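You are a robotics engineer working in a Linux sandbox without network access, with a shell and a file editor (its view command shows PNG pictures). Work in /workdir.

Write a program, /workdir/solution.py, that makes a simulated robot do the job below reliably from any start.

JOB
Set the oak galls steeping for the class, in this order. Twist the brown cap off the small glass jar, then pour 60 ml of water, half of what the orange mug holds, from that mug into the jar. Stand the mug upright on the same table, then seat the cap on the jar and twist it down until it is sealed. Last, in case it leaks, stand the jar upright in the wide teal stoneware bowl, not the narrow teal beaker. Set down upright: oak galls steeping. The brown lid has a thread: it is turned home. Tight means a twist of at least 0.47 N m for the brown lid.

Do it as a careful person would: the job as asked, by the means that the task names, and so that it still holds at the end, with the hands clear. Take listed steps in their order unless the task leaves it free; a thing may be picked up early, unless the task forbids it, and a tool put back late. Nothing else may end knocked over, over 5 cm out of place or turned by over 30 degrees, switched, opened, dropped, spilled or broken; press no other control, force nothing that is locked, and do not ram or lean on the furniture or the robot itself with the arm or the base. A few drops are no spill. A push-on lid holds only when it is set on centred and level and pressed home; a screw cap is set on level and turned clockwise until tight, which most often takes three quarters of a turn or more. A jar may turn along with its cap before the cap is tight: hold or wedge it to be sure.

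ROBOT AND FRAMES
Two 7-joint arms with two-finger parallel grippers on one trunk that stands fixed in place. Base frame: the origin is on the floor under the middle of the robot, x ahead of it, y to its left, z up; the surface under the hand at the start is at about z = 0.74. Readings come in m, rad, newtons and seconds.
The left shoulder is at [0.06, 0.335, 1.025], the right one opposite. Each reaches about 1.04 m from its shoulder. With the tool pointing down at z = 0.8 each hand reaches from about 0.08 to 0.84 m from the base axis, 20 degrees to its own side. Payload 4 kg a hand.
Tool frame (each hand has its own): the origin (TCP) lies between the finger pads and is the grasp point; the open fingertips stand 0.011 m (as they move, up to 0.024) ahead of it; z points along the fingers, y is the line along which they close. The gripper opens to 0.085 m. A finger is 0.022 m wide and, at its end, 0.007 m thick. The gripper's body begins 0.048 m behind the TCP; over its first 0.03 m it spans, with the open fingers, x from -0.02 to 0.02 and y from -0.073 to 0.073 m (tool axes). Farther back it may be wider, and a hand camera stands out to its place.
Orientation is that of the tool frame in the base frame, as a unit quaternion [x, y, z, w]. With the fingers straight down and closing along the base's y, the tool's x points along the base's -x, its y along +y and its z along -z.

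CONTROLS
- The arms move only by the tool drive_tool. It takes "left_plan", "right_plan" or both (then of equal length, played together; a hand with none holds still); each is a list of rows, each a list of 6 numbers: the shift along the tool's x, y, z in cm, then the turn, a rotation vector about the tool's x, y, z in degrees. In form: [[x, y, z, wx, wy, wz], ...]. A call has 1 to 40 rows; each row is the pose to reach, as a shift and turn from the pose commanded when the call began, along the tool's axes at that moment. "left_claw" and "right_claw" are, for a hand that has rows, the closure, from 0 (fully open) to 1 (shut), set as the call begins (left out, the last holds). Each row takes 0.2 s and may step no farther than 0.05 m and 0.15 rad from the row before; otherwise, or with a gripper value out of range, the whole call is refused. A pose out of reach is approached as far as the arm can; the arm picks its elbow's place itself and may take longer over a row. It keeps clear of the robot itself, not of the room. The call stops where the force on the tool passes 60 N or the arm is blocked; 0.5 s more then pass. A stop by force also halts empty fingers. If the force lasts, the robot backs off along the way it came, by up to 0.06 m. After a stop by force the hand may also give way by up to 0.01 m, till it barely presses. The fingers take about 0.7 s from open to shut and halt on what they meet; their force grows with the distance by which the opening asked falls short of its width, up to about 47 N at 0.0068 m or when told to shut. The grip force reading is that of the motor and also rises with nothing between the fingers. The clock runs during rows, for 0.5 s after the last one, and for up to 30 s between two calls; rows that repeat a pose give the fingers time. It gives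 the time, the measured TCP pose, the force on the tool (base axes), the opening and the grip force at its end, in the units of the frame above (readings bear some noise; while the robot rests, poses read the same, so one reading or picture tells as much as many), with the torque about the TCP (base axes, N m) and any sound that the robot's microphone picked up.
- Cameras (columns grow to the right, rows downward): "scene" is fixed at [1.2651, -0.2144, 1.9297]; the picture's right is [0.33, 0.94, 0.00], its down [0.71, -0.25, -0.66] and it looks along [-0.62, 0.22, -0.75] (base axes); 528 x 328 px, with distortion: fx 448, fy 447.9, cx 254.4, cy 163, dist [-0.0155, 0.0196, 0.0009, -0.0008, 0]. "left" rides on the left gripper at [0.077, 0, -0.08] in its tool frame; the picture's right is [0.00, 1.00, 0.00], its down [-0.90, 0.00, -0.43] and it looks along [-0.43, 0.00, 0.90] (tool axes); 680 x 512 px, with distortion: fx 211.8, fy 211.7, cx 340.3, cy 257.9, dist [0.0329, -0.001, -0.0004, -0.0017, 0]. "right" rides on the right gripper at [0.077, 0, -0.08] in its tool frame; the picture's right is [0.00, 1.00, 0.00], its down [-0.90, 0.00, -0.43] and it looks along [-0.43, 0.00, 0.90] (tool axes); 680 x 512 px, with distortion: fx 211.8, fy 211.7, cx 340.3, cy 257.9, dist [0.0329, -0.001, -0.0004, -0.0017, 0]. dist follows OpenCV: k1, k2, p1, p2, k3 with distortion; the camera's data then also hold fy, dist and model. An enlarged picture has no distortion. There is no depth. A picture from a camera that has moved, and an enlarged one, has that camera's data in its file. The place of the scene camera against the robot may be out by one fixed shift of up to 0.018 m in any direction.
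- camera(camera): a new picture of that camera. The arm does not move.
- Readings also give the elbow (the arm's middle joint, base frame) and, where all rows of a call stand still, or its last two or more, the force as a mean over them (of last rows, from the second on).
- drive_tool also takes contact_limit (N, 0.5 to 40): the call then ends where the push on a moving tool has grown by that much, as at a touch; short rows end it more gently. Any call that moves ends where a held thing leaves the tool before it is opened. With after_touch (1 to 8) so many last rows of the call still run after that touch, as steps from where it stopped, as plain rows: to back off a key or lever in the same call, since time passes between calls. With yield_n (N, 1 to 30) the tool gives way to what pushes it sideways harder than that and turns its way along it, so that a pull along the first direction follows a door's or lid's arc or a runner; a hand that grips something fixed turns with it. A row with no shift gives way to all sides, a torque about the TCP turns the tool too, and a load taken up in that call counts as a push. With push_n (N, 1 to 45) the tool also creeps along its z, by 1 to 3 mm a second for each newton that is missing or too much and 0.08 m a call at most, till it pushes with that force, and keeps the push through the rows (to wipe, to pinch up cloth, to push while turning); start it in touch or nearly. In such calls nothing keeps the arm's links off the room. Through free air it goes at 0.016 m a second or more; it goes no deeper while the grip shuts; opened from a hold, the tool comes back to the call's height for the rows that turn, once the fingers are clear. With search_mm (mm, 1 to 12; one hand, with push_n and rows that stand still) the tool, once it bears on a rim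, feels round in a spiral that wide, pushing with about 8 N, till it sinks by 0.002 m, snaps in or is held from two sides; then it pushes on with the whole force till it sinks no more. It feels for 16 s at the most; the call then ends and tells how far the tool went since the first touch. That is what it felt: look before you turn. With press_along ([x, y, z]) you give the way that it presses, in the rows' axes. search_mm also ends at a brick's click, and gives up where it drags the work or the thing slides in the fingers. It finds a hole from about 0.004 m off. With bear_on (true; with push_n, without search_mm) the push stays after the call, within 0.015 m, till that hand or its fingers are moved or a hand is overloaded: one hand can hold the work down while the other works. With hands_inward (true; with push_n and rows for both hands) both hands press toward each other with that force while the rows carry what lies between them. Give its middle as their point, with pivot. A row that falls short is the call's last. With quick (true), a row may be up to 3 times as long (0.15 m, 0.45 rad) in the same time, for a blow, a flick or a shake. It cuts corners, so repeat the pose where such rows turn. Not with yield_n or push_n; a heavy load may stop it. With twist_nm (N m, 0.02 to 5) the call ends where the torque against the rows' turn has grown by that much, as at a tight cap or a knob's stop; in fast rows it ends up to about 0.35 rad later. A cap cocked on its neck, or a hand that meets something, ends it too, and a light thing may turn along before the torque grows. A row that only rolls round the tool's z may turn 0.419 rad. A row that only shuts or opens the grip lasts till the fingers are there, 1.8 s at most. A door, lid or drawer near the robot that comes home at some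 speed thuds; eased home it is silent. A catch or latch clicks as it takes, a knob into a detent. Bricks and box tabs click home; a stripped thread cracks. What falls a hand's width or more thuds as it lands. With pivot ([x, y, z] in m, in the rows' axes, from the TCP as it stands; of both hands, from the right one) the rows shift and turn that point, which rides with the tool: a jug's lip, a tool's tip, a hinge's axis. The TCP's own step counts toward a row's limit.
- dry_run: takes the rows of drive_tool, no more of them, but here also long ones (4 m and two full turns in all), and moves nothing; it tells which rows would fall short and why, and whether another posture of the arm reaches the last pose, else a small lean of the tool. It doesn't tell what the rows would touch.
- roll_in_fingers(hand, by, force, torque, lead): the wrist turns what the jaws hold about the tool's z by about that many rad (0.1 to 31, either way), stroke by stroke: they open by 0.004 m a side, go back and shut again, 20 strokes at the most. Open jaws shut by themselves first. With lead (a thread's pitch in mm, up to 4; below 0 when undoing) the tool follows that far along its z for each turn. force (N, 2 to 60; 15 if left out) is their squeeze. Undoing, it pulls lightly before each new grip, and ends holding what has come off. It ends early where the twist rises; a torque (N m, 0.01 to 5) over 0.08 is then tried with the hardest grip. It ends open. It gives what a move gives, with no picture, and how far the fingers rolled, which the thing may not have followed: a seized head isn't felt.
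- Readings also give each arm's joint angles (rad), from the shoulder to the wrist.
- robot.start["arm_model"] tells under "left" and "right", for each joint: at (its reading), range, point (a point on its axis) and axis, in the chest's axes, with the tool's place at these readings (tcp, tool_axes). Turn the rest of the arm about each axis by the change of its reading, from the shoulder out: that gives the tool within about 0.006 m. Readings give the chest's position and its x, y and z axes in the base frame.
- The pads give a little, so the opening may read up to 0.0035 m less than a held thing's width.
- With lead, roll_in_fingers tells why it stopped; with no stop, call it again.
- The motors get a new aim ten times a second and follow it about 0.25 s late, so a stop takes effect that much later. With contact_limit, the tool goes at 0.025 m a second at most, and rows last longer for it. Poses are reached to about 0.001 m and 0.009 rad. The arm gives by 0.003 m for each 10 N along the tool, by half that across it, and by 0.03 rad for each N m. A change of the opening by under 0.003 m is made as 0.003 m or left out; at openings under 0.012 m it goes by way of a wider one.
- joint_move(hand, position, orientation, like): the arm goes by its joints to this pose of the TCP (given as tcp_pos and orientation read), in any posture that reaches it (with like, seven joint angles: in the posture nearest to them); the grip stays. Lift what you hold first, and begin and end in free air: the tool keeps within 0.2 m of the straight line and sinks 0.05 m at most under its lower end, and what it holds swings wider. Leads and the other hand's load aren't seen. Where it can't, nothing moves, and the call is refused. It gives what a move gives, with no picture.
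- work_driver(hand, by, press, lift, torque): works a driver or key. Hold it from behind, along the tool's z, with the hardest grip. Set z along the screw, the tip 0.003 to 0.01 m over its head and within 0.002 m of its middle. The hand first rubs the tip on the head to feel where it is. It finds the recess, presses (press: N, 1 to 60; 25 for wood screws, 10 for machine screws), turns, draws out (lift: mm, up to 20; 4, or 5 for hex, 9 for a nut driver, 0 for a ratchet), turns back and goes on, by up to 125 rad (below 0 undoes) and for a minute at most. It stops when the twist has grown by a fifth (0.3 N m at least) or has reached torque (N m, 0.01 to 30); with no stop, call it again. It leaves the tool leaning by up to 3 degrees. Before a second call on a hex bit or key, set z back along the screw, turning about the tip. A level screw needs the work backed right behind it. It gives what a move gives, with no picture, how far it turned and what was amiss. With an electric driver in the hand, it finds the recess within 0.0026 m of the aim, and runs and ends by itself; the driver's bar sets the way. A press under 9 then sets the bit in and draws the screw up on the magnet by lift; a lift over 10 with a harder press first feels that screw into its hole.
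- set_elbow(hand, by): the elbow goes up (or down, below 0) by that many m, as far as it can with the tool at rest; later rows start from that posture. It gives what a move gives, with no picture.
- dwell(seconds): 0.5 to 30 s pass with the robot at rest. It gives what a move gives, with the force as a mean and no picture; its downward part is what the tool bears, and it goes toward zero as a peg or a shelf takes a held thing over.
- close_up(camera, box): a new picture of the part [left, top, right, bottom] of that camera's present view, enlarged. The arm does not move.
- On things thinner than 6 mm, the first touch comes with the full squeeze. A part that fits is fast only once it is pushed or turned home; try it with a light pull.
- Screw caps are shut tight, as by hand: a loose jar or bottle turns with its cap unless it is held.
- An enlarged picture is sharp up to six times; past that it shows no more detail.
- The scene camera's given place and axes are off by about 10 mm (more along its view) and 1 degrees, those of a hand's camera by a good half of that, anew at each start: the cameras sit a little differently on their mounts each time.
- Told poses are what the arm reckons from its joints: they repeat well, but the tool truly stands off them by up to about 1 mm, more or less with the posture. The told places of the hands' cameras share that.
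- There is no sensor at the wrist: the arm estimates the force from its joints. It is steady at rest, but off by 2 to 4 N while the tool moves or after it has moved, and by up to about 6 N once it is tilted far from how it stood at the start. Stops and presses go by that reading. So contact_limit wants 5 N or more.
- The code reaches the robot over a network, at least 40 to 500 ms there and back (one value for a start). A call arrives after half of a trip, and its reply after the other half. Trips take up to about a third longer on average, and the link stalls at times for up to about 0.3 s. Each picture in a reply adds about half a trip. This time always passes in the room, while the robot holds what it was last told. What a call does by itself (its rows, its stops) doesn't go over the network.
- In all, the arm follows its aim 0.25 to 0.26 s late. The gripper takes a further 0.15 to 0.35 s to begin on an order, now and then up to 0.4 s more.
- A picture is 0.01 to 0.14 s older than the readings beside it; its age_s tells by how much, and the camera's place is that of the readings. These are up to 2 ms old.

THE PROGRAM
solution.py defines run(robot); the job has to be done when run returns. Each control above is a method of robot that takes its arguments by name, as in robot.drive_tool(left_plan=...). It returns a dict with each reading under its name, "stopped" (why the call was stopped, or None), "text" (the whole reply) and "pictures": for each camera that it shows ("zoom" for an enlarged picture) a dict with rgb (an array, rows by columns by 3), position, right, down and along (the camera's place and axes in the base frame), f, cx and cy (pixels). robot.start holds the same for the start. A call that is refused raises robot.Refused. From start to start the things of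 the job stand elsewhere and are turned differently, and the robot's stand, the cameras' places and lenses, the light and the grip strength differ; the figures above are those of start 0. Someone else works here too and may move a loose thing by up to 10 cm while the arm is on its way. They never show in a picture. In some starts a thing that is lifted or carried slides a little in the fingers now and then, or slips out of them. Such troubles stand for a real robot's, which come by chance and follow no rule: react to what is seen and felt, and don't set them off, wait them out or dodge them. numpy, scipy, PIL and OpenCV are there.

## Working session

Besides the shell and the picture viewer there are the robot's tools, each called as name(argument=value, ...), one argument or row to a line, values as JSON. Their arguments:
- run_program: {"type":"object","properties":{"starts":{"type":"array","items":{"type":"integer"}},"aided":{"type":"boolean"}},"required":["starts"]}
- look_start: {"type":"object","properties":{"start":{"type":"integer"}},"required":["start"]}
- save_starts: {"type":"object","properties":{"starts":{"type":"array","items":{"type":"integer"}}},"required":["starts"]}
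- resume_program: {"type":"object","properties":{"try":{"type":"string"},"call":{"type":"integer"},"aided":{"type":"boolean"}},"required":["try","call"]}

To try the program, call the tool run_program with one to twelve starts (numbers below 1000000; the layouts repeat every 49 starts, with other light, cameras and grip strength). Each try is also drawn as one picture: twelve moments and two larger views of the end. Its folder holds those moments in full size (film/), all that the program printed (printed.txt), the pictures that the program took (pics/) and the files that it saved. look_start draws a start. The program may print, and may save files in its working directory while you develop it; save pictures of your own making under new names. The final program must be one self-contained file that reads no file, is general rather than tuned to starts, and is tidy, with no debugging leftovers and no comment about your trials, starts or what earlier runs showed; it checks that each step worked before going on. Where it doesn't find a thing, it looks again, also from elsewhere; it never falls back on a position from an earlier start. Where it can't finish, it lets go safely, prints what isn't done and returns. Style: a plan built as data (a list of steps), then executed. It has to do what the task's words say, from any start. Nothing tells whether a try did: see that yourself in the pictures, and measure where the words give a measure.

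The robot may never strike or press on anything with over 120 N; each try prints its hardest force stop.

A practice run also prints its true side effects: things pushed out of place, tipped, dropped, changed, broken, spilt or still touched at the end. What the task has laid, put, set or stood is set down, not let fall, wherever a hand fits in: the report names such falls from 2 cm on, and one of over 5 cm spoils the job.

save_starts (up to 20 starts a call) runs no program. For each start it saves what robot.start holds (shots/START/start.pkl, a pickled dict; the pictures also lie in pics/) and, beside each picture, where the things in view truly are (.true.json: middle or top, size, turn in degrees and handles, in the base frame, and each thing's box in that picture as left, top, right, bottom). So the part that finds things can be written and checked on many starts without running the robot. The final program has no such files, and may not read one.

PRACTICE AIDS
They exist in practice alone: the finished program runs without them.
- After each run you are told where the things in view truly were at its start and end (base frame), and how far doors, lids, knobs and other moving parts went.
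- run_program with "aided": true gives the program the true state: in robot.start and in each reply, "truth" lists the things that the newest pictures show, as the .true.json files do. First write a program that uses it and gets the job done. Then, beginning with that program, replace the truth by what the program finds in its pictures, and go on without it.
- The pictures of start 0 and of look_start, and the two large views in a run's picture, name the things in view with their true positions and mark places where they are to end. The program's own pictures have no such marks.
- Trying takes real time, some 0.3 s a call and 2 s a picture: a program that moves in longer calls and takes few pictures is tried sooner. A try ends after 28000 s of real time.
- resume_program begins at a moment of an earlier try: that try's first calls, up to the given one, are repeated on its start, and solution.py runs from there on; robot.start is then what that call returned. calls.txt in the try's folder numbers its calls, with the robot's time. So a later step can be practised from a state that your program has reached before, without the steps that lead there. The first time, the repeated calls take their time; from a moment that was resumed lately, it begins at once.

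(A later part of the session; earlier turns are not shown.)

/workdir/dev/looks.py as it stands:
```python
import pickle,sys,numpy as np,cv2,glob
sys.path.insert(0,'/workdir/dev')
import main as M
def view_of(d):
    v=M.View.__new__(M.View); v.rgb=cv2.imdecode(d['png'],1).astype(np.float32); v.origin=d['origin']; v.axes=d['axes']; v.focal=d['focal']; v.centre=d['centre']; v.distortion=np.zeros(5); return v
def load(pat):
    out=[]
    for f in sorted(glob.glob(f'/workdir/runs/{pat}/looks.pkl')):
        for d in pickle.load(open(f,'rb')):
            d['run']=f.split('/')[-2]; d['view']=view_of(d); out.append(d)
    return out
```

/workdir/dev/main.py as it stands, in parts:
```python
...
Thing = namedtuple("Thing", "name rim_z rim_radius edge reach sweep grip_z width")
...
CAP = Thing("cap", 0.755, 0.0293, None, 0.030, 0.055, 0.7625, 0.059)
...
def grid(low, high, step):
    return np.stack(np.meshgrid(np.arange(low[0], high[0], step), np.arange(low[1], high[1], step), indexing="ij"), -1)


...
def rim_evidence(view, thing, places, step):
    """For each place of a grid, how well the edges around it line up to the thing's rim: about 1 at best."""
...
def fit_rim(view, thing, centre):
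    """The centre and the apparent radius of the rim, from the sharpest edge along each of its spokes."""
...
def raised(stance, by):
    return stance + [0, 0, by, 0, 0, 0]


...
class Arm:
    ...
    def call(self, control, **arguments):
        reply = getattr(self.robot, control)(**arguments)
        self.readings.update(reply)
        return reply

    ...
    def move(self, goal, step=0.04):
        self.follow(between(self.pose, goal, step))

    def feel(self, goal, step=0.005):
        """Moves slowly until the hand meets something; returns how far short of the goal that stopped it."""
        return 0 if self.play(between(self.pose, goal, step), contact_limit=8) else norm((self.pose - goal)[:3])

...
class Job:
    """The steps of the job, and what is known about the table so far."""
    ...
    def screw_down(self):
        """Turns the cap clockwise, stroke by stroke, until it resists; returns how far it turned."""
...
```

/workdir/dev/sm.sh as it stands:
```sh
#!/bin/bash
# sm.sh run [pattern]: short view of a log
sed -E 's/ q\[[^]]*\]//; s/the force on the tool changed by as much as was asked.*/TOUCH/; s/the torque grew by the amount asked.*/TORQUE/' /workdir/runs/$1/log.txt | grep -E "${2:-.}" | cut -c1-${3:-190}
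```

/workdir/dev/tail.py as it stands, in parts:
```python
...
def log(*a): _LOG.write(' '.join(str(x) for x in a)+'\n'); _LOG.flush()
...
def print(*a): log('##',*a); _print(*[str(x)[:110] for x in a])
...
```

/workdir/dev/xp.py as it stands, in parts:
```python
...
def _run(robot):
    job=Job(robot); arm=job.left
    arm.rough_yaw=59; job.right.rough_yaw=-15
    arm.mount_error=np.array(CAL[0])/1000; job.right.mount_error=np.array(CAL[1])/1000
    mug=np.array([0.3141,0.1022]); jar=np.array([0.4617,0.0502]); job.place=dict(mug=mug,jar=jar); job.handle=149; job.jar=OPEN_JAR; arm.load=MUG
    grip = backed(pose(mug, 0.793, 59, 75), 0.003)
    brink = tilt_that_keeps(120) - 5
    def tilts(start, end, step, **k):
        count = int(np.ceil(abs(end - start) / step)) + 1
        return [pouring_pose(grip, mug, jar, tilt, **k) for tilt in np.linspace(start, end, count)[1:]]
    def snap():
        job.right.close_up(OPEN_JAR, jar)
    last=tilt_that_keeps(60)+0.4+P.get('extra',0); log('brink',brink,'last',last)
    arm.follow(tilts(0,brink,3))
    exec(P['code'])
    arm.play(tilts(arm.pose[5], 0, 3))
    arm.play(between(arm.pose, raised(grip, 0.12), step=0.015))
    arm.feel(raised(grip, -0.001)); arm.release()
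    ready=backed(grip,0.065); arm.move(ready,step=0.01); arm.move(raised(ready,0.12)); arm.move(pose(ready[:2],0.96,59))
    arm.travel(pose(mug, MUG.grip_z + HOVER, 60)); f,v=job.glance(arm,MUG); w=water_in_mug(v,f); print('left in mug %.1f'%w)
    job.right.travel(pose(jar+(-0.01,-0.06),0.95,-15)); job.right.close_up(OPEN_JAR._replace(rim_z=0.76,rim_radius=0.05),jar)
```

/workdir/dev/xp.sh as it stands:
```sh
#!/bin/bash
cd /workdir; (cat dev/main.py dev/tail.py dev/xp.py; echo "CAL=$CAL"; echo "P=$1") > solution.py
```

View /workdir/runs/031_start1/film/08_325s.png

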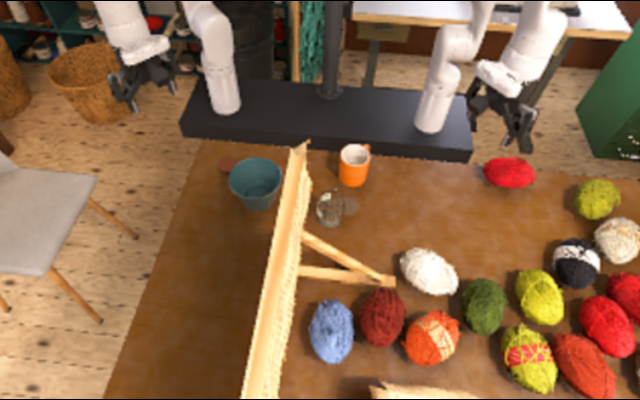

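```bash
cd /workdir; sed -i 's/^cd \/workdir;/CAL="[[1.2,-6.5,2.1,1.9,2.5,-1.8],[-5.8,1.5,7.5,-0.4,-0.3,-4.8]]"; cd \/workdir;/' dev/xp.sh; dev/xp.sh "dict(ahead=0.004,code='''
flow=tilts(brink,last,4); arm.follow(flow); snap()
for _ in range(4): arm.follow(flow[-1:]); snap()
arm.follow(tilts(last,brink-12,6)); snap()
''')"; tail -8 solution.py
```

```text
    arm.travel(pose(mug, MUG.grip_z + HOVER, 60)); f,v=job.glance(arm,MUG); w=water_in_mug(v,f); print('left in mug %.1f'%w)
    job.right.travel(pose(jar+(-0.01,-0.06),0.95,-15)); job.right.close_up(OPEN_JAR._replace(rim_z=0.76,rim_radius=0.05),jar)
CAL=[[1.2,-6.5,2.1,1.9,2.5,-1.8],[-5.8,1.5,7.5,-0.4,-0.3,-4.8]]
P=dict(ahead=0.004,code='''
flow=tilts(brink,last,4); arm.follow(flow); snap()
for _ in range(4): arm.follow(flow[-1:]); snap()
arm.follow(tilts(last,brink-12,6)); snap()
''')
```

resume_program(
  try="031_start1",
  call=110,
  aided=true,
)

```text
start 1: the program crashed; ended at 285 s after 0 calls; force stops 0; side effects: mug is still touched; picture: runs/032_start1/film.png
truly, at the start (base frame, m): oak gall jar middle [0.649, -0.166, 0.789], turned -14.0 degrees; mug middle [0.494, 0.066, 0.787], turned 138.0 degrees; stoneware bowl middle [0.419, -0.152, 0.786], turned 94.0 degrees; brown lid middle [0.649, -0.166, 0.834], turned -14.0 degrees
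truly, at the end (base frame, m): oak gall jar middle [0.461, 0.049, 0.789], turned -14.0 degrees; mug middle [0.408, 0.081, 0.904], turned 151.0 degrees; stoneware bowl middle [0.419, -0.152, 0.786], turned 94.0 degrees; brown lid middle [0.321, -0.261, 0.747], turned 127.0 degrees; yarn ball middle [0.61, 0.292, 0.78], turned -120.0 degrees; yarn ball middle [0.73, 0.186, 0.78], turned 160.0 degrees; yarn ball middle [0.772, 0.08, 0.78], turned 180.0 degrees; yarn ball middle [0.762, 0.291, 0.78], turned 130.0 degrees; yarn ball middle [0.677, 0.407, 0.78], turned 160.0 degrees
Traceback (most recent call last):
  File "solution.py", line 938, in run
    try: _run(_Proxy(robot))
         ~~~~^^^^^^^^^^^^^^^
  File "solution.py", line 952, in _run
    job=Job(robot); arm=job.left
  File "solution.py", line 456, in __init__
    self.left, self.right = Arm(robot, "left", readings), Arm(robot, "right", readings)
                            ~~~^^^^^^^^^^^^^^^^^^^^^^^^^
  File "solution.py", line 336, in __init__
    self.lens = View(robot.start["pictures"][name])
                     ~~~~~~~~~~~~~~~~~~~~~~~^^^^^^
KeyError: 'left'
```

resume_program(
  try="031_start1",
  call=109,
  aided=true,
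)

```text
start 1: the program crashed; ended at 285 s after 0 calls; force stops 0; side effects: mug is still touched; picture: runs/033_start1/film.png
truly, at the start (base frame, m): oak gall jar middle [0.649, -0.166, 0.789], turned -14.0 degrees; mug middle [0.494, 0.066, 0.787], turned 138.0 degrees; stoneware bowl middle [0.419, -0.152, 0.786], turned 94.0 degrees; brown lid middle [0.649, -0.166, 0.834], turned -14.0 degrees
truly, at the end (base frame, m): oak gall jar middle [0.461, 0.049, 0.789], turned -14.0 degrees; mug middle [0.408, 0.081, 0.904], turned 151.0 degrees; stoneware bowl middle [0.419, -0.152, 0.786], turned 94.0 degrees; brown lid middle [0.321, -0.261, 0.747], turned 127.0 degrees; yarn ball middle [0.61, 0.292, 0.78], turned -120.0 degrees; yarn ball middle [0.73, 0.186, 0.78], turned 160.0 degrees; yarn ball middle [0.772, 0.08, 0.78], turned 180.0 degrees; yarn ball middle [0.762, 0.291, 0.78], turned 130.0 degrees; yarn ball middle [0.677, 0.407, 0.78], turned 160.0 degrees
Traceback (most recent call last):
  File "solution.py", line 938, in run
    try: _run(_Proxy(robot))
         ~~~~^^^^^^^^^^^^^^^
  File "solution.py", line 952, in _run
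    job=Job(robot); arm=job.left
  File "solution.py", line 456, in __init__
    self.left, self.right = Arm(robot, "left", readings), Arm(robot, "right", readings)
                            ~~~^^^^^^^^^^^^^^^^^^^^^^^^^
  File "solution.py", line 336, in __init__
    self.lens = View(robot.start["pictures"][name])
                     ~~~~~~~~~~~~~~~~~~~~~~~^^^^^^
KeyError: 'left'
```

```bash
cd /workdir; python - <<'EOF'
s=open('dev/xp.py').read()
s=s.replace("""    job=Job(robot); arm=job.left
""","""    resumed(robot); job=Job(robot); arm=job.left
""")
open('dev/xp.py','w').write(s)
t=open('dev/tail.py').read()
if 'def resumed' not in t:
    t+='''def resumed(robot):
    st=dict(robot.start); st.update(robot.dwell(seconds=0.5)); st['pictures']={n:robot.camera(camera=n)['pictures'][n] for n in('left','right')}; robot.start=st
'''
open('dev/tail.py','w').write(t)
EOF
dev/xp.sh "dict(ahead=0.004,code='''
flow=tilts(brink,last,4); arm.follow(flow); snap()
for _ in range(4): arm.follow(flow[-1:]); snap()
arm.follow(tilts(last,brink-12,6)); snap()
''')"
```

```text
(no output)
```

resume_program(
  try="031_start1",
  call=109,
)

```text
start 1: the program ran to its end; ended at 322 s after 27 calls; force stops 0; side effects: none; picture: runs/034_start1/film.png
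truly, at the start (base frame, m): oak gall jar middle [0.649, -0.166, 0.789], turned -14.0 degrees; mug middle [0.494, 0.066, 0.787], turned 138.0 degrees; stoneware bowl middle [0.419, -0.152, 0.786], turned 94.0 degrees; brown lid middle [0.649, -0.166, 0.834], turned -14.0 degrees
truly, at the end (base frame, m): oak gall jar middle [0.461, 0.049, 0.789], turned -14.0 degrees; mug middle [0.297, 0.109, 0.787], turned 152.0 degrees; stoneware bowl middle [0.419, -0.152, 0.786], turned 94.0 degrees; brown lid middle [0.321, -0.261, 0.747], turned 127.0 degrees; yarn ball middle [0.772, 0.08, 0.78], turned 180.0 degrees; yarn ball middle [0.61, 0.292, 0.78], turned -120.0 degrees; yarn ball middle [0.73, 0.186, 0.78], turned 160.0 degrees; poppy picture frame middle [0.893, 0.085, 0.952], turned 180.0 degrees
left in mug 54.6
```

```bash
cd /workdir; ls runs/034_start1/pics | head -30; cat dev/mp.py; grep brink runs/034_start1/log.txt;  ./dev/sm.sh 034_start1 . 120 | head -14; python dev/mp.py 4 380 $(ls runs/034_start1/pics/*zoom.png)
```

```text
144_left.json
144_left.png
145_right.json
145_right.png
148_zoom.json
148_zoom.png
150_zoom.json
150_zoom.png
152_zoom.json
152_zoom.png
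154_zoom.json
154_zoom.png
156_zoom.json
156_zoom.png
159_zoom.json
159_zoom.png
169_zoom.json
169_zoom.png
171_zoom.json
171_zoom.png
import sys,cv2,numpy as np
# mp.py ncols height files...
n=int(sys.argv[1]); H=int(sys.argv[2]); ims=[]
for f in sys.argv[3:]:
    im=cv2.imread(f); im=cv2.resize(im,(int(im.shape[1]*H/im.shape[0]),H),interpolation=cv2.INTER_AREA if H<im.shape[0] else cv2.INTER_CUBIC)
    cv2.putText(im,f.split('/')[-1][:-4],(5,16),0,0.5,(0,255,255),1); ims.append(im)
rows=[np.hstack(ims[i:i+n]) for i in range(0,len(ims),n)]
W=max(r.shape[1] for r in rows)
cv2.imwrite('/workdir/dev/m.png',np.vstack([np.pad(r,((0,0),(0,W-r.shape[1]),(0,0))) for r in rows]))
brink 54.81832321455177 last 71.35976092450511
brink 54.81832321455177 last 71.35976092450511
4 t291 {'left_plan': 19} [0.419, 0.0787, 0.8905] y59.1 l75.2 t54.7 F[-2.3, 1.5, -1.4] Mz0.37 w0.0785 
5 t292 {'left_plan': 5} [0.4219, 0.0771, 0.8931] y58.5 l75.4 t71.2 F[-2.1, 0.7, -2.2] Mz0.15 w0.0785 
7 t294 {'left_plan': 1} [0.4228, 0.0773, 0.8923] y59.3 l74.4 t71.4 F[-1.5, 1.0, -1.0] Mz0.14 w0.0785 
9 t295 {'left_plan': 1} [0.4227, 0.0774, 0.8927] y59.2 l75.1 t71.8 F[-1.9, 1.4, -0.8] Mz0.24 w0.0785 
11 t296 {'left_plan': 1} [0.423, 0.0765, 0.8924] y58.6 l75.4 t71.0 F[-0.9, 2.3, 0.2] Mz0.24 w0.0785 
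13 t297 {'left_plan': 1} [0.4228, 0.0779, 0.8924] y59.1 l74.9 t71.6 F[-1.4, 1.2, -0.9] Mz0.11 w0.0785 
15 t298 {'left_plan': 5} [0.4184, 0.0793, 0.901] y59.4 l74.7 t42.8 F[-2.0, -0.3, -2.6] Mz0.03 w0.0785 
17 t302 {'left_plan': 15} [0.4338, 0.0703, 0.912] y58.7 l75.3 t0.0 F[-3.6, 0.1, -0.7] Mz0.37 w0.0785 
18 t305 {'left_plan': 9} [0.3156, 0.1045, 0.9134] y58.9 l75.0 t-0.1 F[-2.9, 0.3, 0.6] Mz0.29 w0.0785 
19 t310 {'left_plan': 25, 'contact_limit': 8} [0.3153, 0.1044, 0.7947] y59.2 l75.0 t0.3 F[-2.9, 0.4, 5.0] Mz0.47 w0.0785
20 t312 {'left_plan': 2, 'left_claw': 0.0} [0.3153, 0.1044, 0.7948] y59.2 l75.0 t0.3 F[-3.2, 0.5, 2.2] Mz0.47 w0.0853 
21 t314 {'left_plan': 7} [0.3476, 0.1589, 0.809] y59.2 l74.6 t-0.2 F[-2.8, -0.8, 3.3] Mz0.2 w0.0853 
22 t316 {'left_plan': 4} [0.3477, 0.159, 0.9306] y58.7 l75.2 t-0.1 F[-1.6, 0.1, 3.3] Mz-0.01 w0.0853 
```

View /workdir/dev/m.png

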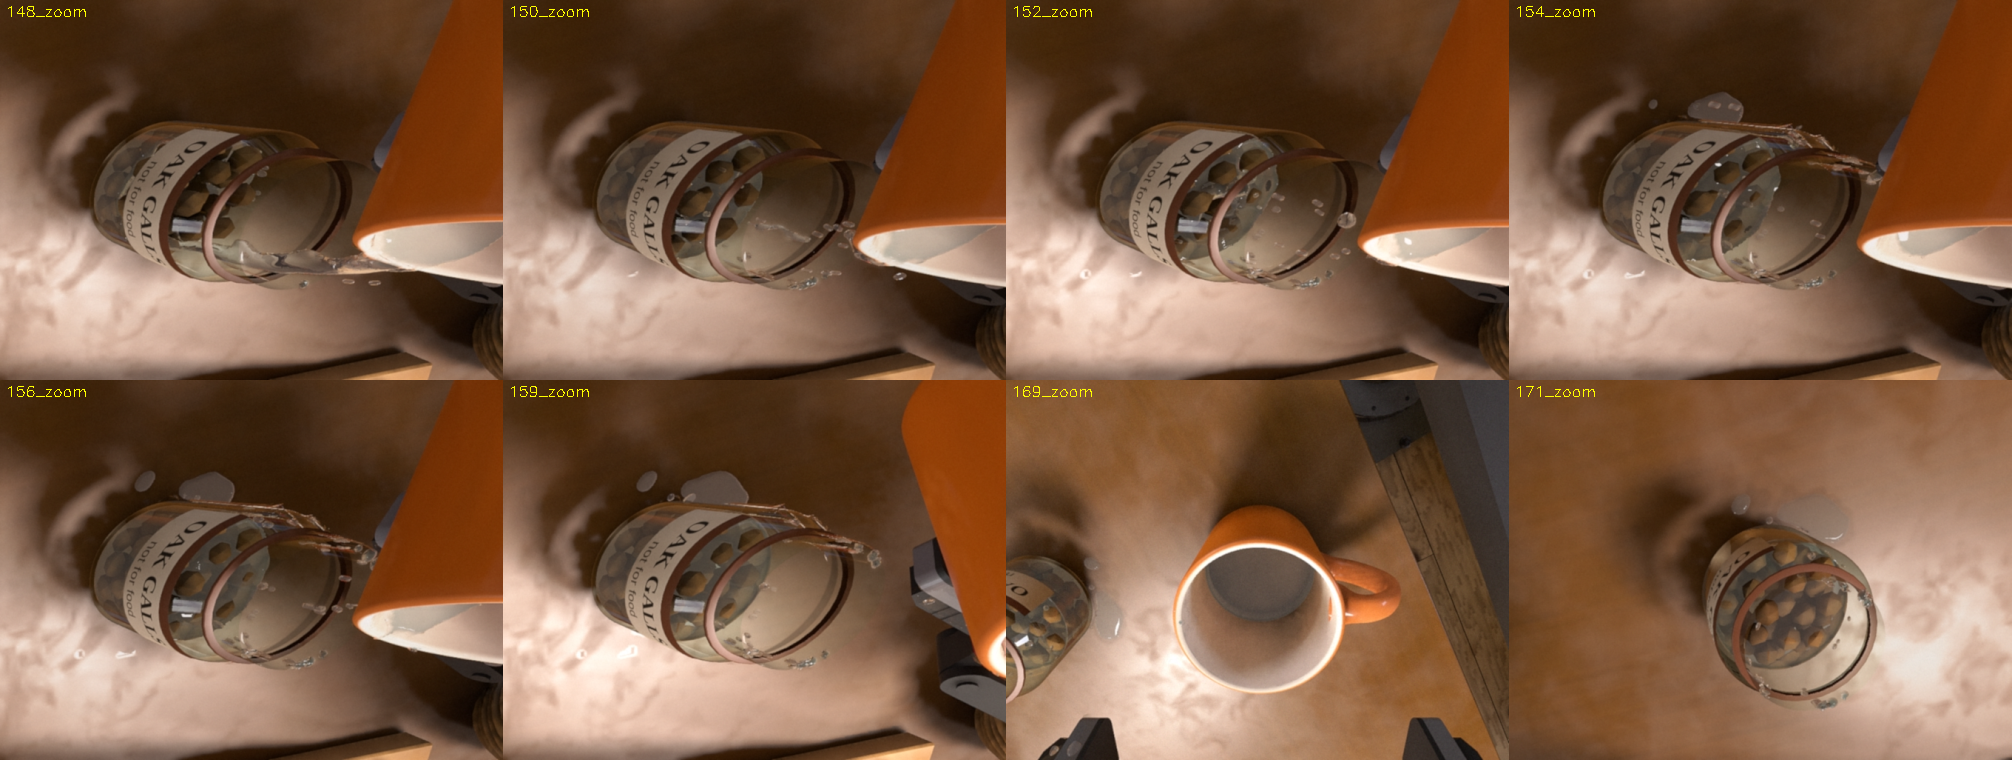

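```bash
cd /workdir; dev/xp.sh "dict(ahead=-0.002,code='''
flow=tilts(brink,last,4); arm.follow(flow+flow[-1:]*6+tilts(last,brink-12,6,ahead=0.002)); snap()
''')"
```

```text
(no output)
```

resume_program(
  try="031_start1",
  call=109,
)

```text
start 1: the program ran to its end; ended at 318 s after 17 calls; force stops 0; side effects: none; picture: runs/035_start1/film.png
truly, at the start (base frame, m): oak gall jar middle [0.649, -0.166, 0.789], turned -14.0 degrees; mug middle [0.494, 0.066, 0.787], turned 138.0 degrees; stoneware bowl middle [0.419, -0.152, 0.786], turned 94.0 degrees; brown lid middle [0.649, -0.166, 0.834], turned -14.0 degrees
truly, at the end (base frame, m): oak gall jar middle [0.461, 0.049, 0.789], turned -14.0 degrees; mug middle [0.299, 0.109, 0.787], turned 152.0 degrees; stoneware bowl middle [0.419, -0.152, 0.786], turned 94.0 degrees; brown lid middle [0.321, -0.261, 0.747], turned 127.0 degrees; yarn ball middle [0.772, 0.08, 0.78], turned 180.0 degrees; yarn ball middle [0.61, 0.292, 0.78], turned -120.0 degrees; yarn ball middle [0.73, 0.186, 0.78], turned 160.0 degrees; poppy picture frame middle [0.893, 0.085, 0.952], turned 180.0 degrees
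left in mug 68.5
```

```bash
cd /workdir; dev/xp.sh "dict(ahead=-0.002,extra=1.5,code='''
flow=tilts(brink,last,4); arm.follow(flow+flow[-1:]*3+tilts(last,brink-12,6,ahead=0.002)); snap()
''')"
```

```text
(no output)
```

resume_program(
  try="031_start1",
  call=109,
)

```text
start 1: the program ran to its end; ended at 317 s after 17 calls; force stops 0; side effects: none; picture: runs/036_start1/film.png
truly, at the start (base frame, m): oak gall jar middle [0.649, -0.166, 0.789], turned -14.0 degrees; mug middle [0.494, 0.066, 0.787], turned 138.0 degrees; stoneware bowl middle [0.419, -0.152, 0.786], turned 94.0 degrees; brown lid middle [0.649, -0.166, 0.834], turned -14.0 degrees
truly, at the end (base frame, m): oak gall jar middle [0.461, 0.049, 0.789], turned -14.0 degrees; mug middle [0.298, 0.109, 0.787], turned 151.0 degrees; stoneware bowl middle [0.419, -0.152, 0.786], turned 94.0 degrees; brown lid middle [0.321, -0.261, 0.747], turned 127.0 degrees; yarn ball middle [0.772, 0.08, 0.78], turned 180.0 degrees; yarn ball middle [0.61, 0.292, 0.78], turned -120.0 degrees; yarn ball middle [0.73, 0.186, 0.78], turned 160.0 degrees; poppy picture frame middle [0.893, 0.085, 0.952], turned 180.0 degrees
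left in mug 66.9
```

```bash
cd /workdir; python dev/mp.py 3 380 $(ls runs/03[56]_start1/pics/*zoom.png)
```

```text
(no output)
```

View /workdir/dev/m.png

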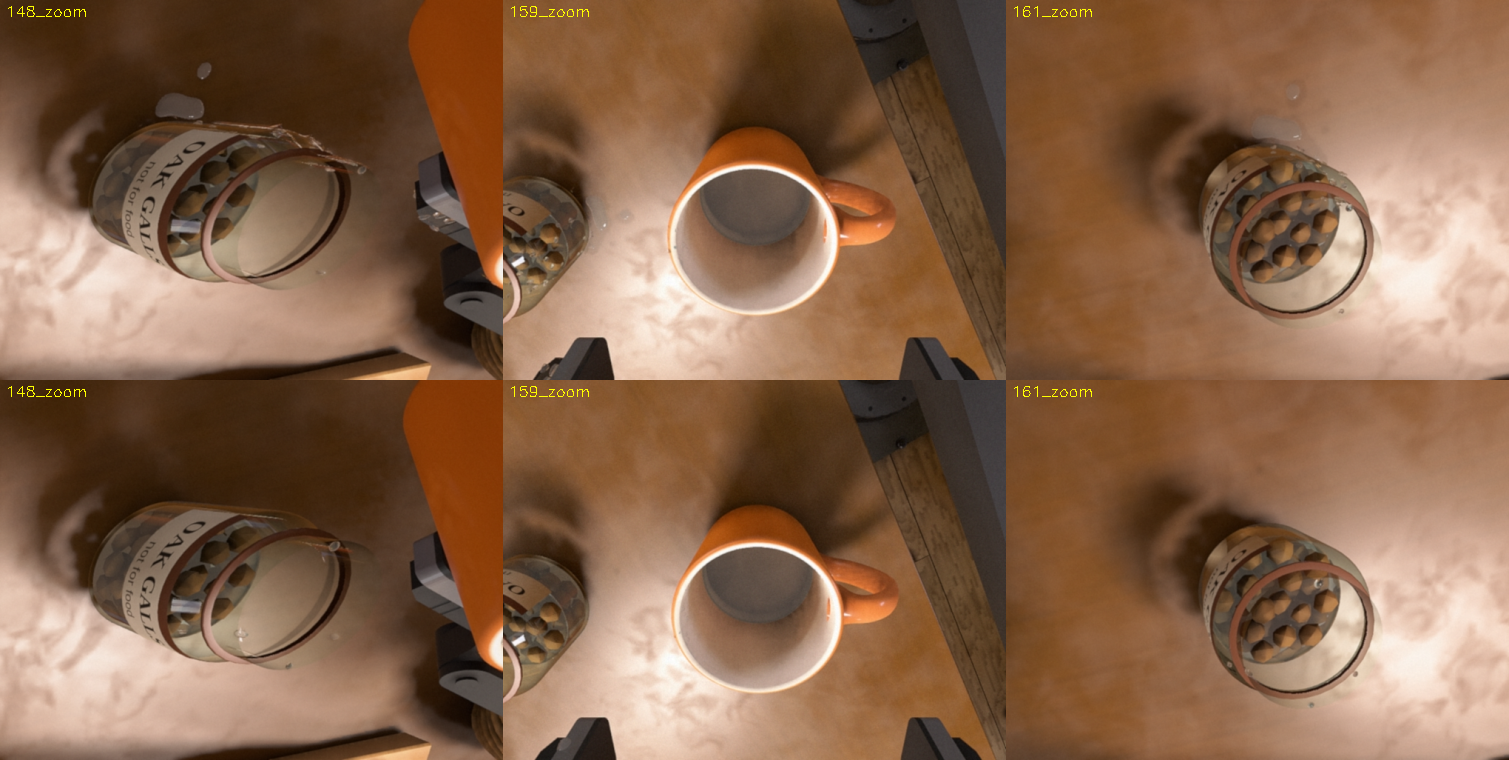

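```bash
cd /workdir; sed -i "s/jar=np.array(\[0.4617,0.0502\]);/jar=np.array([0.4617,0.0502])+P.get('miss',0);/" dev/xp.py; dev/xp.sh "dict(ahead=-0.002,extra=3,miss=np.array([0.0,0.11]),code='''
flow=tilts(brink,last,4); arm.follow(flow+flow[-1:]*3+tilts(last,brink-12,6,ahead=0.002)); snap()
''')"
```

```text
(no output)
```

resume_program(
  try="031_start1",
  call=109,
)

```text
start 1: the program crashed; ended at 287 s after 4 calls; force stops 0; side effects: mug is still touched; picture: runs/037_start1/film.png
truly, at the start (base frame, m): oak gall jar middle [0.649, -0.166, 0.789], turned -14.0 degrees; mug middle [0.494, 0.066, 0.787], turned 138.0 degrees; stoneware bowl middle [0.419, -0.152, 0.786], turned 94.0 degrees; brown lid middle [0.649, -0.166, 0.834], turned -14.0 degrees
truly, at the end (base frame, m): oak gall jar middle [0.461, 0.049, 0.789], turned -14.0 degrees; mug middle [0.408, 0.081, 0.904], turned 151.0 degrees; stoneware bowl middle [0.419, -0.152, 0.786], turned 94.0 degrees; brown lid middle [0.321, -0.261, 0.747], turned 127.0 degrees; yarn ball middle [0.61, 0.292, 0.78], turned -120.0 degrees; yarn ball middle [0.73, 0.186, 0.78], turned 160.0 degrees; yarn ball middle [0.772, 0.08, 0.78], turned 180.0 degrees; yarn ball middle [0.762, 0.291, 0.78], turned 130.0 degrees; yarn ball middle [0.677, 0.407, 0.78], turned 160.0 degrees
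Traceback (most recent call last):
  File "solution.py", line 938, in run
    try: _run(_Proxy(robot))
         ~~~~^^^^^^^^^^^^^^^
  File "solution.py", line 966, in _run
    arm.follow(tilts(0,brink,3))
    ~~~~~~~~~~^^^^^^^^^^^^^^^^^^
  File "solution.py", line 372, in follow
    if not self.play(poses, **options):
           ~~~~~~~~~^^^^^^^^^^^^^^^^^^
  File "solution.py", line 365, in play
    reply = self.call("drive_tool", **{f"{self.name}_plan": np.array(rows).tolist()}, **options)
  File "solution.py", line 341, in call
    reply = getattr(self.robot, control)(**arguments)
  File "solution.py", line 899, in f
    rep=getattr(s.r,name)(**k); s.up(rep)
Refused: row 1 steps farther than a row can; nothing moved
```

```bash
cd /workdir; dev/xp.sh "dict(ahead=-0.002,extra=3,code='''
flow=tilts(brink,last,4); arm.follow(flow+flow[-1:]*3+tilts(last,brink-12,6,ahead=0.002)); snap()
''')"
```

```text
(no output)
```

resume_program(
  try="031_start1",
  call=109,
)

```text
start 1: the program ran to its end; ended at 318 s after 17 calls; force stops 0; side effects: none; picture: runs/038_start1/film.png
truly, at the start (base frame, m): oak gall jar middle [0.649, -0.166, 0.789], turned -14.0 degrees; mug middle [0.494, 0.066, 0.787], turned 138.0 degrees; stoneware bowl middle [0.419, -0.152, 0.786], turned 94.0 degrees; brown lid middle [0.649, -0.166, 0.834], turned -14.0 degrees
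truly, at the end (base frame, m): oak gall jar middle [0.461, 0.049, 0.789], turned -14.0 degrees; mug middle [0.297, 0.109, 0.787], turned 151.0 degrees; stoneware bowl middle [0.419, -0.152, 0.786], turned 94.0 degrees; brown lid middle [0.321, -0.261, 0.747], turned 127.0 degrees; yarn ball middle [0.772, 0.08, 0.78], turned 180.0 degrees; yarn ball middle [0.61, 0.292, 0.78], turned -120.0 degrees; yarn ball middle [0.73, 0.186, 0.78], turned 160.0 degrees; poppy picture frame middle [0.893, 0.085, 0.952], turned 180.0 degrees
left in mug 61.4
```

```bash
cd /workdir; sed -i "s/    arm.follow(tilts(0,brink,3))/    arm.move(pouring_pose(grip,mug,jar,0),step=0.015); arm.follow(tilts(0,brink,3))/" dev/xp.py; dev/xp.sh "dict(ahead=-0.002,extra=3.3,miss=np.array([0.0,0.11]),code='''
flow=tilts(brink,last,4); arm.follow(flow+flow[-1:]*3+tilts(last,brink-12,6,ahead=0.002)); snap()
''')"; python dev/mp.py 3 380 $(ls runs/038_start1/pics/*zoom.png)
```

```text
(no output)
```

resume_program(
  try="031_start1",
  call=109,
)

```text
start 1: the program ran to its end; ended at 321 s after 18 calls; force stops 0; side effects: spilled 55 ml or g; something was spilt; picture: runs/039_start1/film.png
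truly, at the start (base frame, m): oak gall jar middle [0.649, -0.166, 0.789], turned -14.0 degrees; mug middle [0.494, 0.066, 0.787], turned 138.0 degrees; stoneware bowl middle [0.419, -0.152, 0.786], turned 94.0 degrees; brown lid middle [0.649, -0.166, 0.834], turned -14.0 degrees
truly, at the end (base frame, m): oak gall jar middle [0.461, 0.049, 0.789], turned -14.0 degrees; mug middle [0.298, 0.11, 0.787], turned 152.0 degrees; stoneware bowl middle [0.419, -0.152, 0.786], turned 94.0 degrees; yarn ball middle [0.61, 0.292, 0.78], turned -120.0 degrees; yarn ball middle [0.73, 0.186, 0.78], turned 160.0 degrees; yarn ball middle [0.772, 0.08, 0.78], turned 180.0 degrees; brown lid middle [0.321, -0.261, 0.747], turned 127.0 degrees; yarn ball middle [0.762, 0.291, 0.78], turned 130.0 degrees; yarn ball middle [0.677, 0.407, 0.78], turned 160.0 degrees
left in mug 61.4
```

View /workdir/dev/m.png

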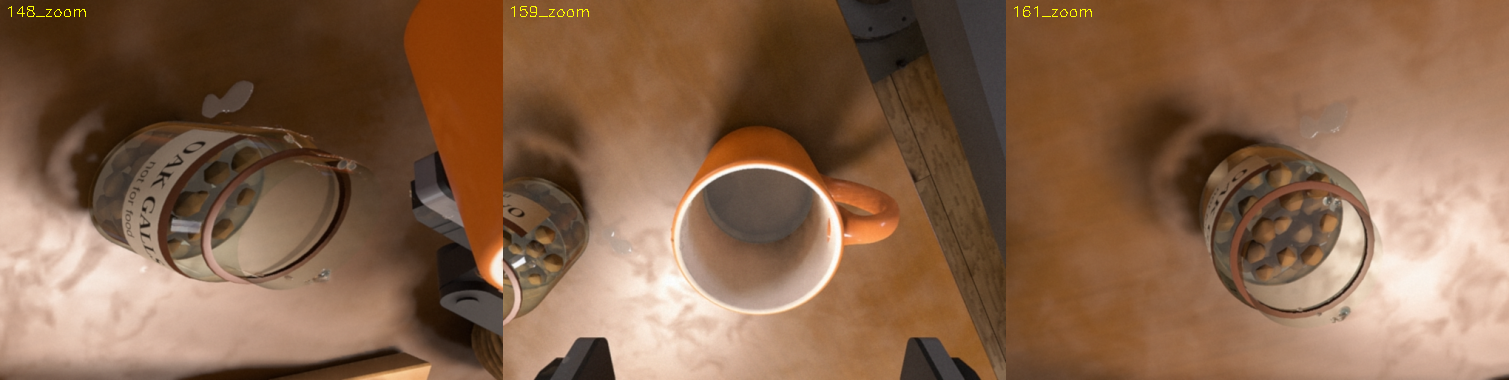

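```bash
cd /workdir; dev/xp.sh "dict(ahead=-0.002,extra=4.5,code='''
flow=tilts(brink,last,4); arm.follow(flow+flow[-1:]*3+tilts(last,brink-12,8,ahead=0.010)); snap()
''')"
```

```text
(no output)
```

resume_program(
  try="031_start1",
  call=109,
)

```text
start 1: the program ran to its end; ended at 318 s after 18 calls; force stops 0; side effects: none; picture: runs/040_start1/film.png
truly, at the start (base frame, m): oak gall jar middle [0.649, -0.166, 0.789], turned -14.0 degrees; mug middle [0.494, 0.066, 0.787], turned 138.0 degrees; stoneware bowl middle [0.419, -0.152, 0.786], turned 94.0 degrees; brown lid middle [0.649, -0.166, 0.834], turned -14.0 degrees
truly, at the end (base frame, m): oak gall jar middle [0.461, 0.049, 0.789], turned -14.0 degrees; mug middle [0.298, 0.109, 0.787], turned 151.0 degrees; stoneware bowl middle [0.419, -0.152, 0.786], turned 94.0 degrees; brown lid middle [0.321, -0.261, 0.747], turned 127.0 degrees; yarn ball middle [0.772, 0.08, 0.78], turned 180.0 degrees; yarn ball middle [0.61, 0.292, 0.78], turned -120.0 degrees; yarn ball middle [0.73, 0.186, 0.78], turned 160.0 degrees; poppy picture frame middle [0.893, 0.085, 0.952], turned 180.0 degrees
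left in mug 54.2
```

```bash
cd /workdir; dev/xp.sh "dict(ahead=-0.002,extra=7,code='''
flow=tilts(brink,last,4); arm.follow(flow+flow[-1:]*1+tilts(last,brink-12,8,ahead=0.006)); snap()
''')"
```

```text
(no output)
```

resume_program(
  try="031_start1",
  call=109,
)

```text
start 1: the program ran to its end; ended at 319 s after 18 calls; force stops 0; side effects: none; picture: runs/041_start1/film.png
truly, at the start (base frame, m): oak gall jar middle [0.649, -0.166, 0.789], turned -14.0 degrees; mug middle [0.494, 0.066, 0.787], turned 138.0 degrees; stoneware bowl middle [0.419, -0.152, 0.786], turned 94.0 degrees; brown lid middle [0.649, -0.166, 0.834], turned -14.0 degrees
truly, at the end (base frame, m): oak gall jar middle [0.461, 0.049, 0.789], turned -14.0 degrees; mug middle [0.298, 0.109, 0.787], turned 151.0 degrees; stoneware bowl middle [0.419, -0.152, 0.786], turned 94.0 degrees; brown lid middle [0.321, -0.261, 0.747], turned 127.0 degrees; yarn ball middle [0.772, 0.08, 0.78], turned 180.0 degrees; yarn ball middle [0.61, 0.292, 0.78], turned -120.0 degrees; yarn ball middle [0.73, 0.186, 0.78], turned 160.0 degrees; poppy picture frame middle [0.893, 0.085, 0.952], turned 180.0 degrees
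left in mug 53.4
```

```bash
cd /workdir; python dev/mp.py 3 380 $(ls runs/04[01]_start1/pics/*zoom.png)
```

```text
(no output)
```

View /workdir/dev/m.png

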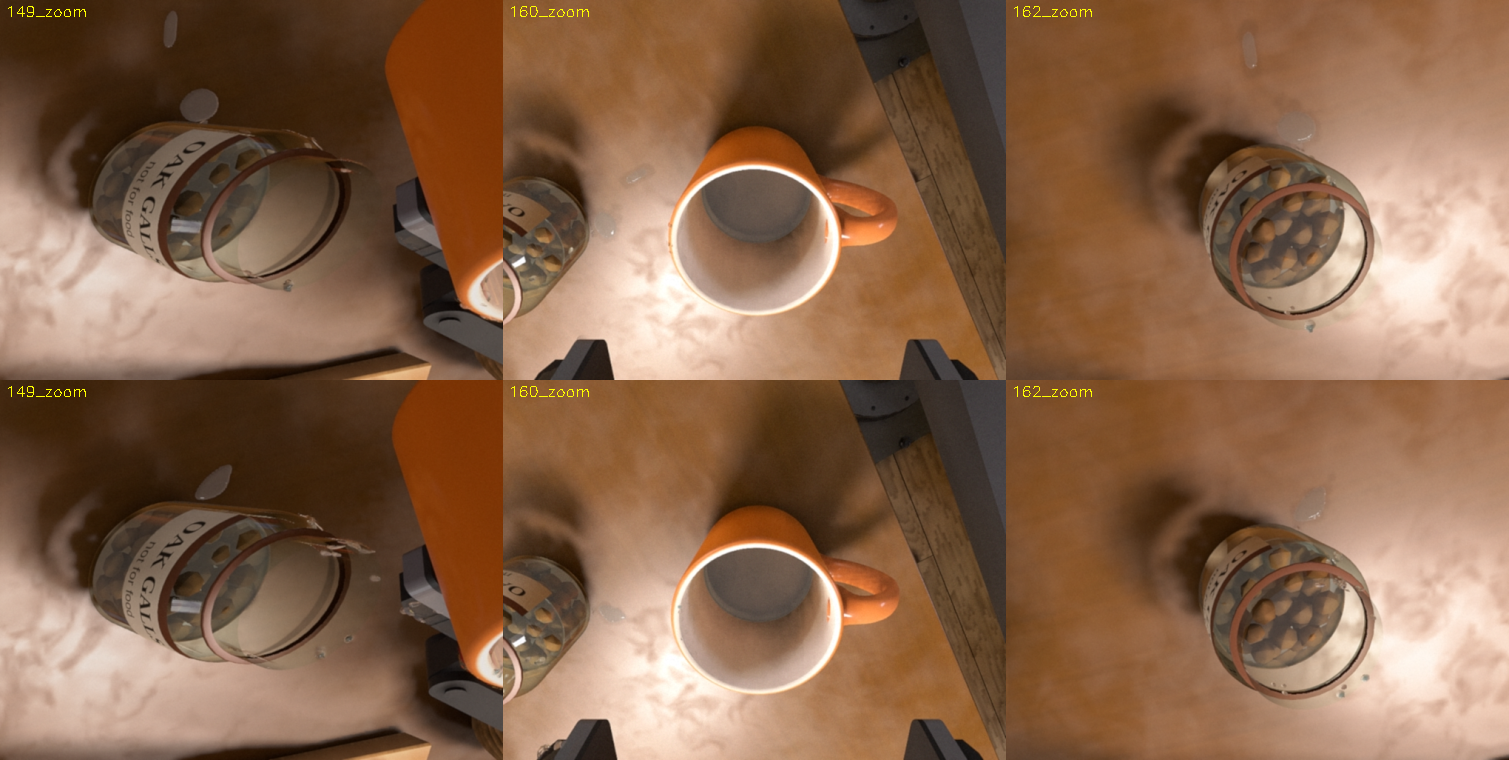

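```bash
cd /workdir/dev; cat > h1.py <<'EOF'
from looks import *
for d in load('03[01]*'):
    t=M.Thing(*d['thing'])
    if t.name=='mug' and t.rim_z!=0.835:
        v=d['view']; out=[]
        tt=t._replace(edge=None)
        pl=M.grid(d['near']-0.06,d['near']+0.06,0.001); e=M.rim_evidence(v,tt,pl,0.001)
        e[np.linalg.norm(pl-d['near'],axis=-1)>0.02]=0
        b=np.unravel_index(e.argmax(),e.shape)
        c,r=M.fit_rim(v,tt,pl[b])
        print(d['run'],d['n'],'z%.3f'%t.rim_z,'ev %.2f'%e[b],np.round((pl[b]-d['near'])*1000,1),np.round((c-d['near'])*1000,1),'r%.1f'%(r*1000),'cam',np.round((v.origin-np.r_[d['near'],t.rim_z])*1000))
EOF
python h1.py
cat > xs.py <<'EOF'

def _run(robot):
    resumed(robot); job=Job(robot); arm=job.right; arm.rough_yaw=-40; arm.load=CAP
    arm.move(raised(arm.pose,0.004))
    arm.move(arm.pose+[P['dx'],P['dy'],0,0,0,0])
    arm.feel(raised(arm.pose,-0.02),step=0.002)
    r=arm.call('drive_tool',right_plan=[[0]*6]*2,push_n=P['push'],search_mm=P['mm']); print(r['text'][:100]); log(r['text'])
    log(arm.pose)
    arm.move(raised(arm.pose,-0.0))
    print(job.screw_down())
EOF
cd ..; (cat dev/main.py dev/tail.py dev/xs.py; echo "P=dict(dx=0.0015,dy=0.0015,push=8,mm=5)") > solution.py
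```

```text
030_start0 111 z0.835 ev 0.98 [-2. -5.] [-1.9 -4.7] r38.8 cam [22. 44. 48.]
030_start0 114 z0.952 ev 0.91 [-2. -5.] [-1.1 -4.4] r39.6 cam [22. 44. 48.]
030_start14 101 z0.835 ev 0.94 [-2. -1.] [-1.8 -0.5] r39.4 cam [37. 49. 62.]
030_start14 104 z0.952 ev 0.96 [-3. -1.] [-1.7 -0.6] r39.3 cam [37. 49. 62.]
031_start1 107 z0.836 ev 0.97 [-4. -2.] [-3.1 -1.2] r39.5 cam [26. 48. 58.]
031_start1 110 z0.953 ev 0.95 [-4. -2.] [-2.8 -1.4] r39.4 cam [26. 48. 58.]
031_start10 106 z0.835 ev 0.96 [-1. -2.] [-0.2 -0.7] r39.5 cam [30. 39. 39.]
031_start10 109 z0.953 ev 0.98 [2. 2.] [1.1 0.9] r37.5 cam [29. 38. 40.]
031_start10 130 z0.836 ev 1.06 [0. 0.] [0.2 0.3] r38.4 cam [25. 42. 39.]
031_start10 133 z0.953 ev 0.86 [2. 2.] [1.1 0.6] r37.0 cam [25. 42. 39.]
031_start2 106 z0.835 ev 1.00 [-2. -3.] [-1.1 -3.6] r38.9 cam [34. 47. 54.]
031_start2 109 z0.952 ev 1.00 [-2. -3.] [-1.5 -3.7] r38.8 cam [34. 46. 54.]
031_start28 110 z0.836 ev 1.06 [ 0. -1.] [ 0.3 -0.7] r38.8 cam [37. 50. 57.]
031_start28 113 z0.953 ev 1.05 [1. 0.] [ 0.9 -0.2] r38.9 cam [38. 51. 57.]
031_start28 134 z0.835 ev 0.98 [-1. -3.] [-0.9 -3. ] r38.3 cam [38. 51. 57.]
031_start28 137 z0.952 ev 1.02 [2. 1.] [1.5 0.6] r37.8 cam [37. 51. 57.]
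031_start28 158 z0.835 ev 0.97 [-1. -3.] [-0.9 -3. ] r39.0 cam [34. 53. 57.]
031_start28 161 z0.952 ev 0.95 [-2. -3.] [-1.5 -3.7] r38.4 cam [33. 53. 57.]
031_start45 110 z0.836 ev 1.04 [-1. -1.] [-1.5 -1.5] r38.7 cam [32. 57. 63.]
031_start45 113 z0.952 ev 1.03 [-1. -1.] [-1.4 -1.4] r38.7 cam [33. 57. 63.]
031_start6 107 z0.836 ev 1.00 [-2. -2.] [-2.3 -2.3] r38.6 cam [40. 63. 61.]
031_start6 110 z0.953 ev 0.50 [ 6. 15.] [ 6.2 13.6] r37.4 cam [40. 64. 60.]
```

resume_program(
  try="031_start1",
  call=154,
)

```text
start 1: the program ran to its end; ended at 447 s after 17 calls; force stops 0; side effects: spilled 6 ml or g; gall jar is still touched; gall jar/cap is still touched; something was spilt; picture: runs/042_start1/film.png
truly, at the start (base frame, m): oak gall jar middle [0.649, -0.166, 0.789], turned -14.0 degrees; mug middle [0.494, 0.066, 0.787], turned 138.0 degrees; stoneware bowl middle [0.419, -0.152, 0.786], turned 94.0 degrees; brown lid middle [0.649, -0.166, 0.834], turned -14.0 degrees
truly, at the end (base frame, m): oak gall jar middle [0.459, 0.05, 0.789], turned -16.0 degrees; mug middle [0.299, 0.109, 0.787], turned 151.0 degrees; stoneware bowl middle [0.419, -0.152, 0.786], turned 94.0 degrees; brown lid middle [0.459, 0.05, 0.834], turned -134.0 degrees; yarn ball middle [0.61, 0.292, 0.78], turned -120.0 degrees; yarn ball middle [0.73, 0.186, 0.78], turned 160.0 degrees; yarn ball middle [0.772, 0.08, 0.78], turned 180.0 degrees; yarn ball middle [0.762, 0.291, 0.78], turned 130.0 degrees; yarn ball middle [0.677, 0.407, 0.78], turned 160.0 degrees
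time: 409.0
left_tcp_pos: [0.46, 0.0567, 0.7826]
left_orientation: [0.611, 0.615, -0.352, 0.353]
lef
260.0734293977581
```

```bash
cd /workdir; ./dev/sm.sh 042_start1 . 400 | head -50
```

```text
4 t399 {'right_plan': 1} [0.4608, 0.0504, 0.8626] y-40.0 l-0.1 t0.0 F[2.0, -0.2, 0.4] Mz-0.27 w0.0595 
5 t400 {'right_plan': 1} [0.4628, 0.0517, 0.8631] y-40.0 l-0.1 t0.0 F[2.8, 0.0, -1.0] Mz-0.19 w0.0595 
6 t401 {'right_plan': 11, 'contact_limit': 8} [0.4633, 0.0522, 0.8594] y-40.0 l-0.1 t0.0 F[1.4, 2.9, -0.6] Mz-0.21 w0.0595 stopped in row 6 (right hand): TOUCH
7 t409 {'right_plan': 2, 'push_n': 8, 'search_mm': 5} [0.459, 0.05, 0.8511] y-40.0 l-0.6 t0.1 F[1.6, -0.3, 1.9] Mz-0.13 w0.0595 stopped in row 2 (right hand): it sank and bears again, or is held from two sides; the commanded pose is now the measured one
## time: 409.0
left_tcp_pos: [0.46, 0.0567, 0.7826]
left_orientation: [0.611, 0.615, -0.352, 0.353]
lef
time: 409.0
left_tcp_pos: [0.46, 0.0567, 0.7826]
left_orientation: [0.611, 0.615, -0.352, 0.353]
left_contact_force: [-3.3, -2.1, 2.4]
left_mean force: [-2.87, 0.87, 2.17]
left_moment: [0.46, -0.36, 0.4]
left_grip_width: 0.0673
left_finger_force: 37.1
left_joint angles: [-0.173, 1.035, -0.26, 1.991, -1.41, 0.834, -0.19]
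left_elbow: [0.415, 0.398, 1.241]
right_tcp_pos: [0.459, 0.05, 0.8511]
right_orientation: [0.342, 0.94, -0.001, 0.005]
right_contact_force: [1.6, -0.3, 1.9]
right_mean force: [1.63, 0.85, 6.92]
right_moment: [-0.12, 0.16, -0.13]
right_grip_width: 0.0595
right_finger_force: 38.7
right_joint angles: [0.374, 0.89, -0.761, 1.381, 0.649, 1.126, 1.215]
right_elbow: [0.3639, -0.2181, 1.293]
right joints allow a turn about the tool's z of: [5.411, -2.094]
the right tool went since the first touch: [-0.0043, -0.0024, -0.0083]
chest position: [0.0, -0.0001, 1.0249]
chest axes: [[1.0, 0.0, 0.0], [0.0, 1.0, 0.0], [0.0, 0.0, 1.0]]
stopped in row 2 (right hand): it sank and bears again, or is held from two sides; the commanded pose is now the measured one
[  0.459    0.05     0.8511 -39.9853  -0.5774   0.0882]
8 t410 {'right_plan': 1} [0.459, 0.05, 0.8511] y-40.0 l-0.6 t0.1 F[1.5, 0.2, 1.4] Mz-0.14 w0.0595 
9 t418 {'right_plan': 39, 'twist_nm': 0.8} [0.4599, 0.0499, 0.8498] y-139.8 l-0.6 t0.3 F[0.5, -0.3, -0.4] Mz0.05 w0.0595 
10 t420 {'right_plan': 2, 'right_claw': 0.16} [0.4588, 0.0498, 0.8498] y-139.8 l-0.6 t0.3 F[0.7, 0.5, -1.0] Mz0.02 w0.0724 
11 t424 {'right_plan': 15} [0.4594, 0.0496, 0.8506] y-40.0 l-0.1 t0.0 F[0.4, 2.1, 0.7] Mz-0.24 w0.0724 
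12 t425 {'right_plan': 2, 'right_claw': 0.44} [0.4587, 0.0502, 0.851] y-40.0 l-0.1 t0.0 F[1.0, -1.8, 1.3] Mz-0.15 w0.0595 
13 t434 {'right_plan': 39, 'twist_nm': 0.8} [0.4596, 0.0499, 0.8497] y-140.0 l-0.0 t0.1 F[3.4, 0.8, 0.5] Mz-0.13 w0.0595 
14 t435 {'right_plan': 2, 'right_claw': 0.16} [0.4591, 0.0499, 0.8492] y-140.0 l-0.0 t0.1 F[2.8, 1.2, 2.2] Mz-0.11 w0.0724 
15 t439 {'right_plan': 15} [0.459, 0.0504, 0.8495] y-39.9 l0.3 t0.2 F[-0.2, 1.3, -0.6] Mz-0.23 w0.0724 
16 t440 {'right_plan': 2, 'right_claw': 0.44} [0.4592, 0.0499, 0.8497] y-40.0 l0.3 t0.1 F[-1.7, 0.3, 1.1] Mz-0.23 w0.0592 
17 t447 {'right_plan': 39, 'twist_nm': 0.8} [0.4592, 0.0499, 0.849] y-100.3 l0.2 t0.1 F[0.2, 1.7, -0.5] Mz-0.05 w0.0592 stopped in row 25 (right hand): TORQUE
## 260.0734293977581
```

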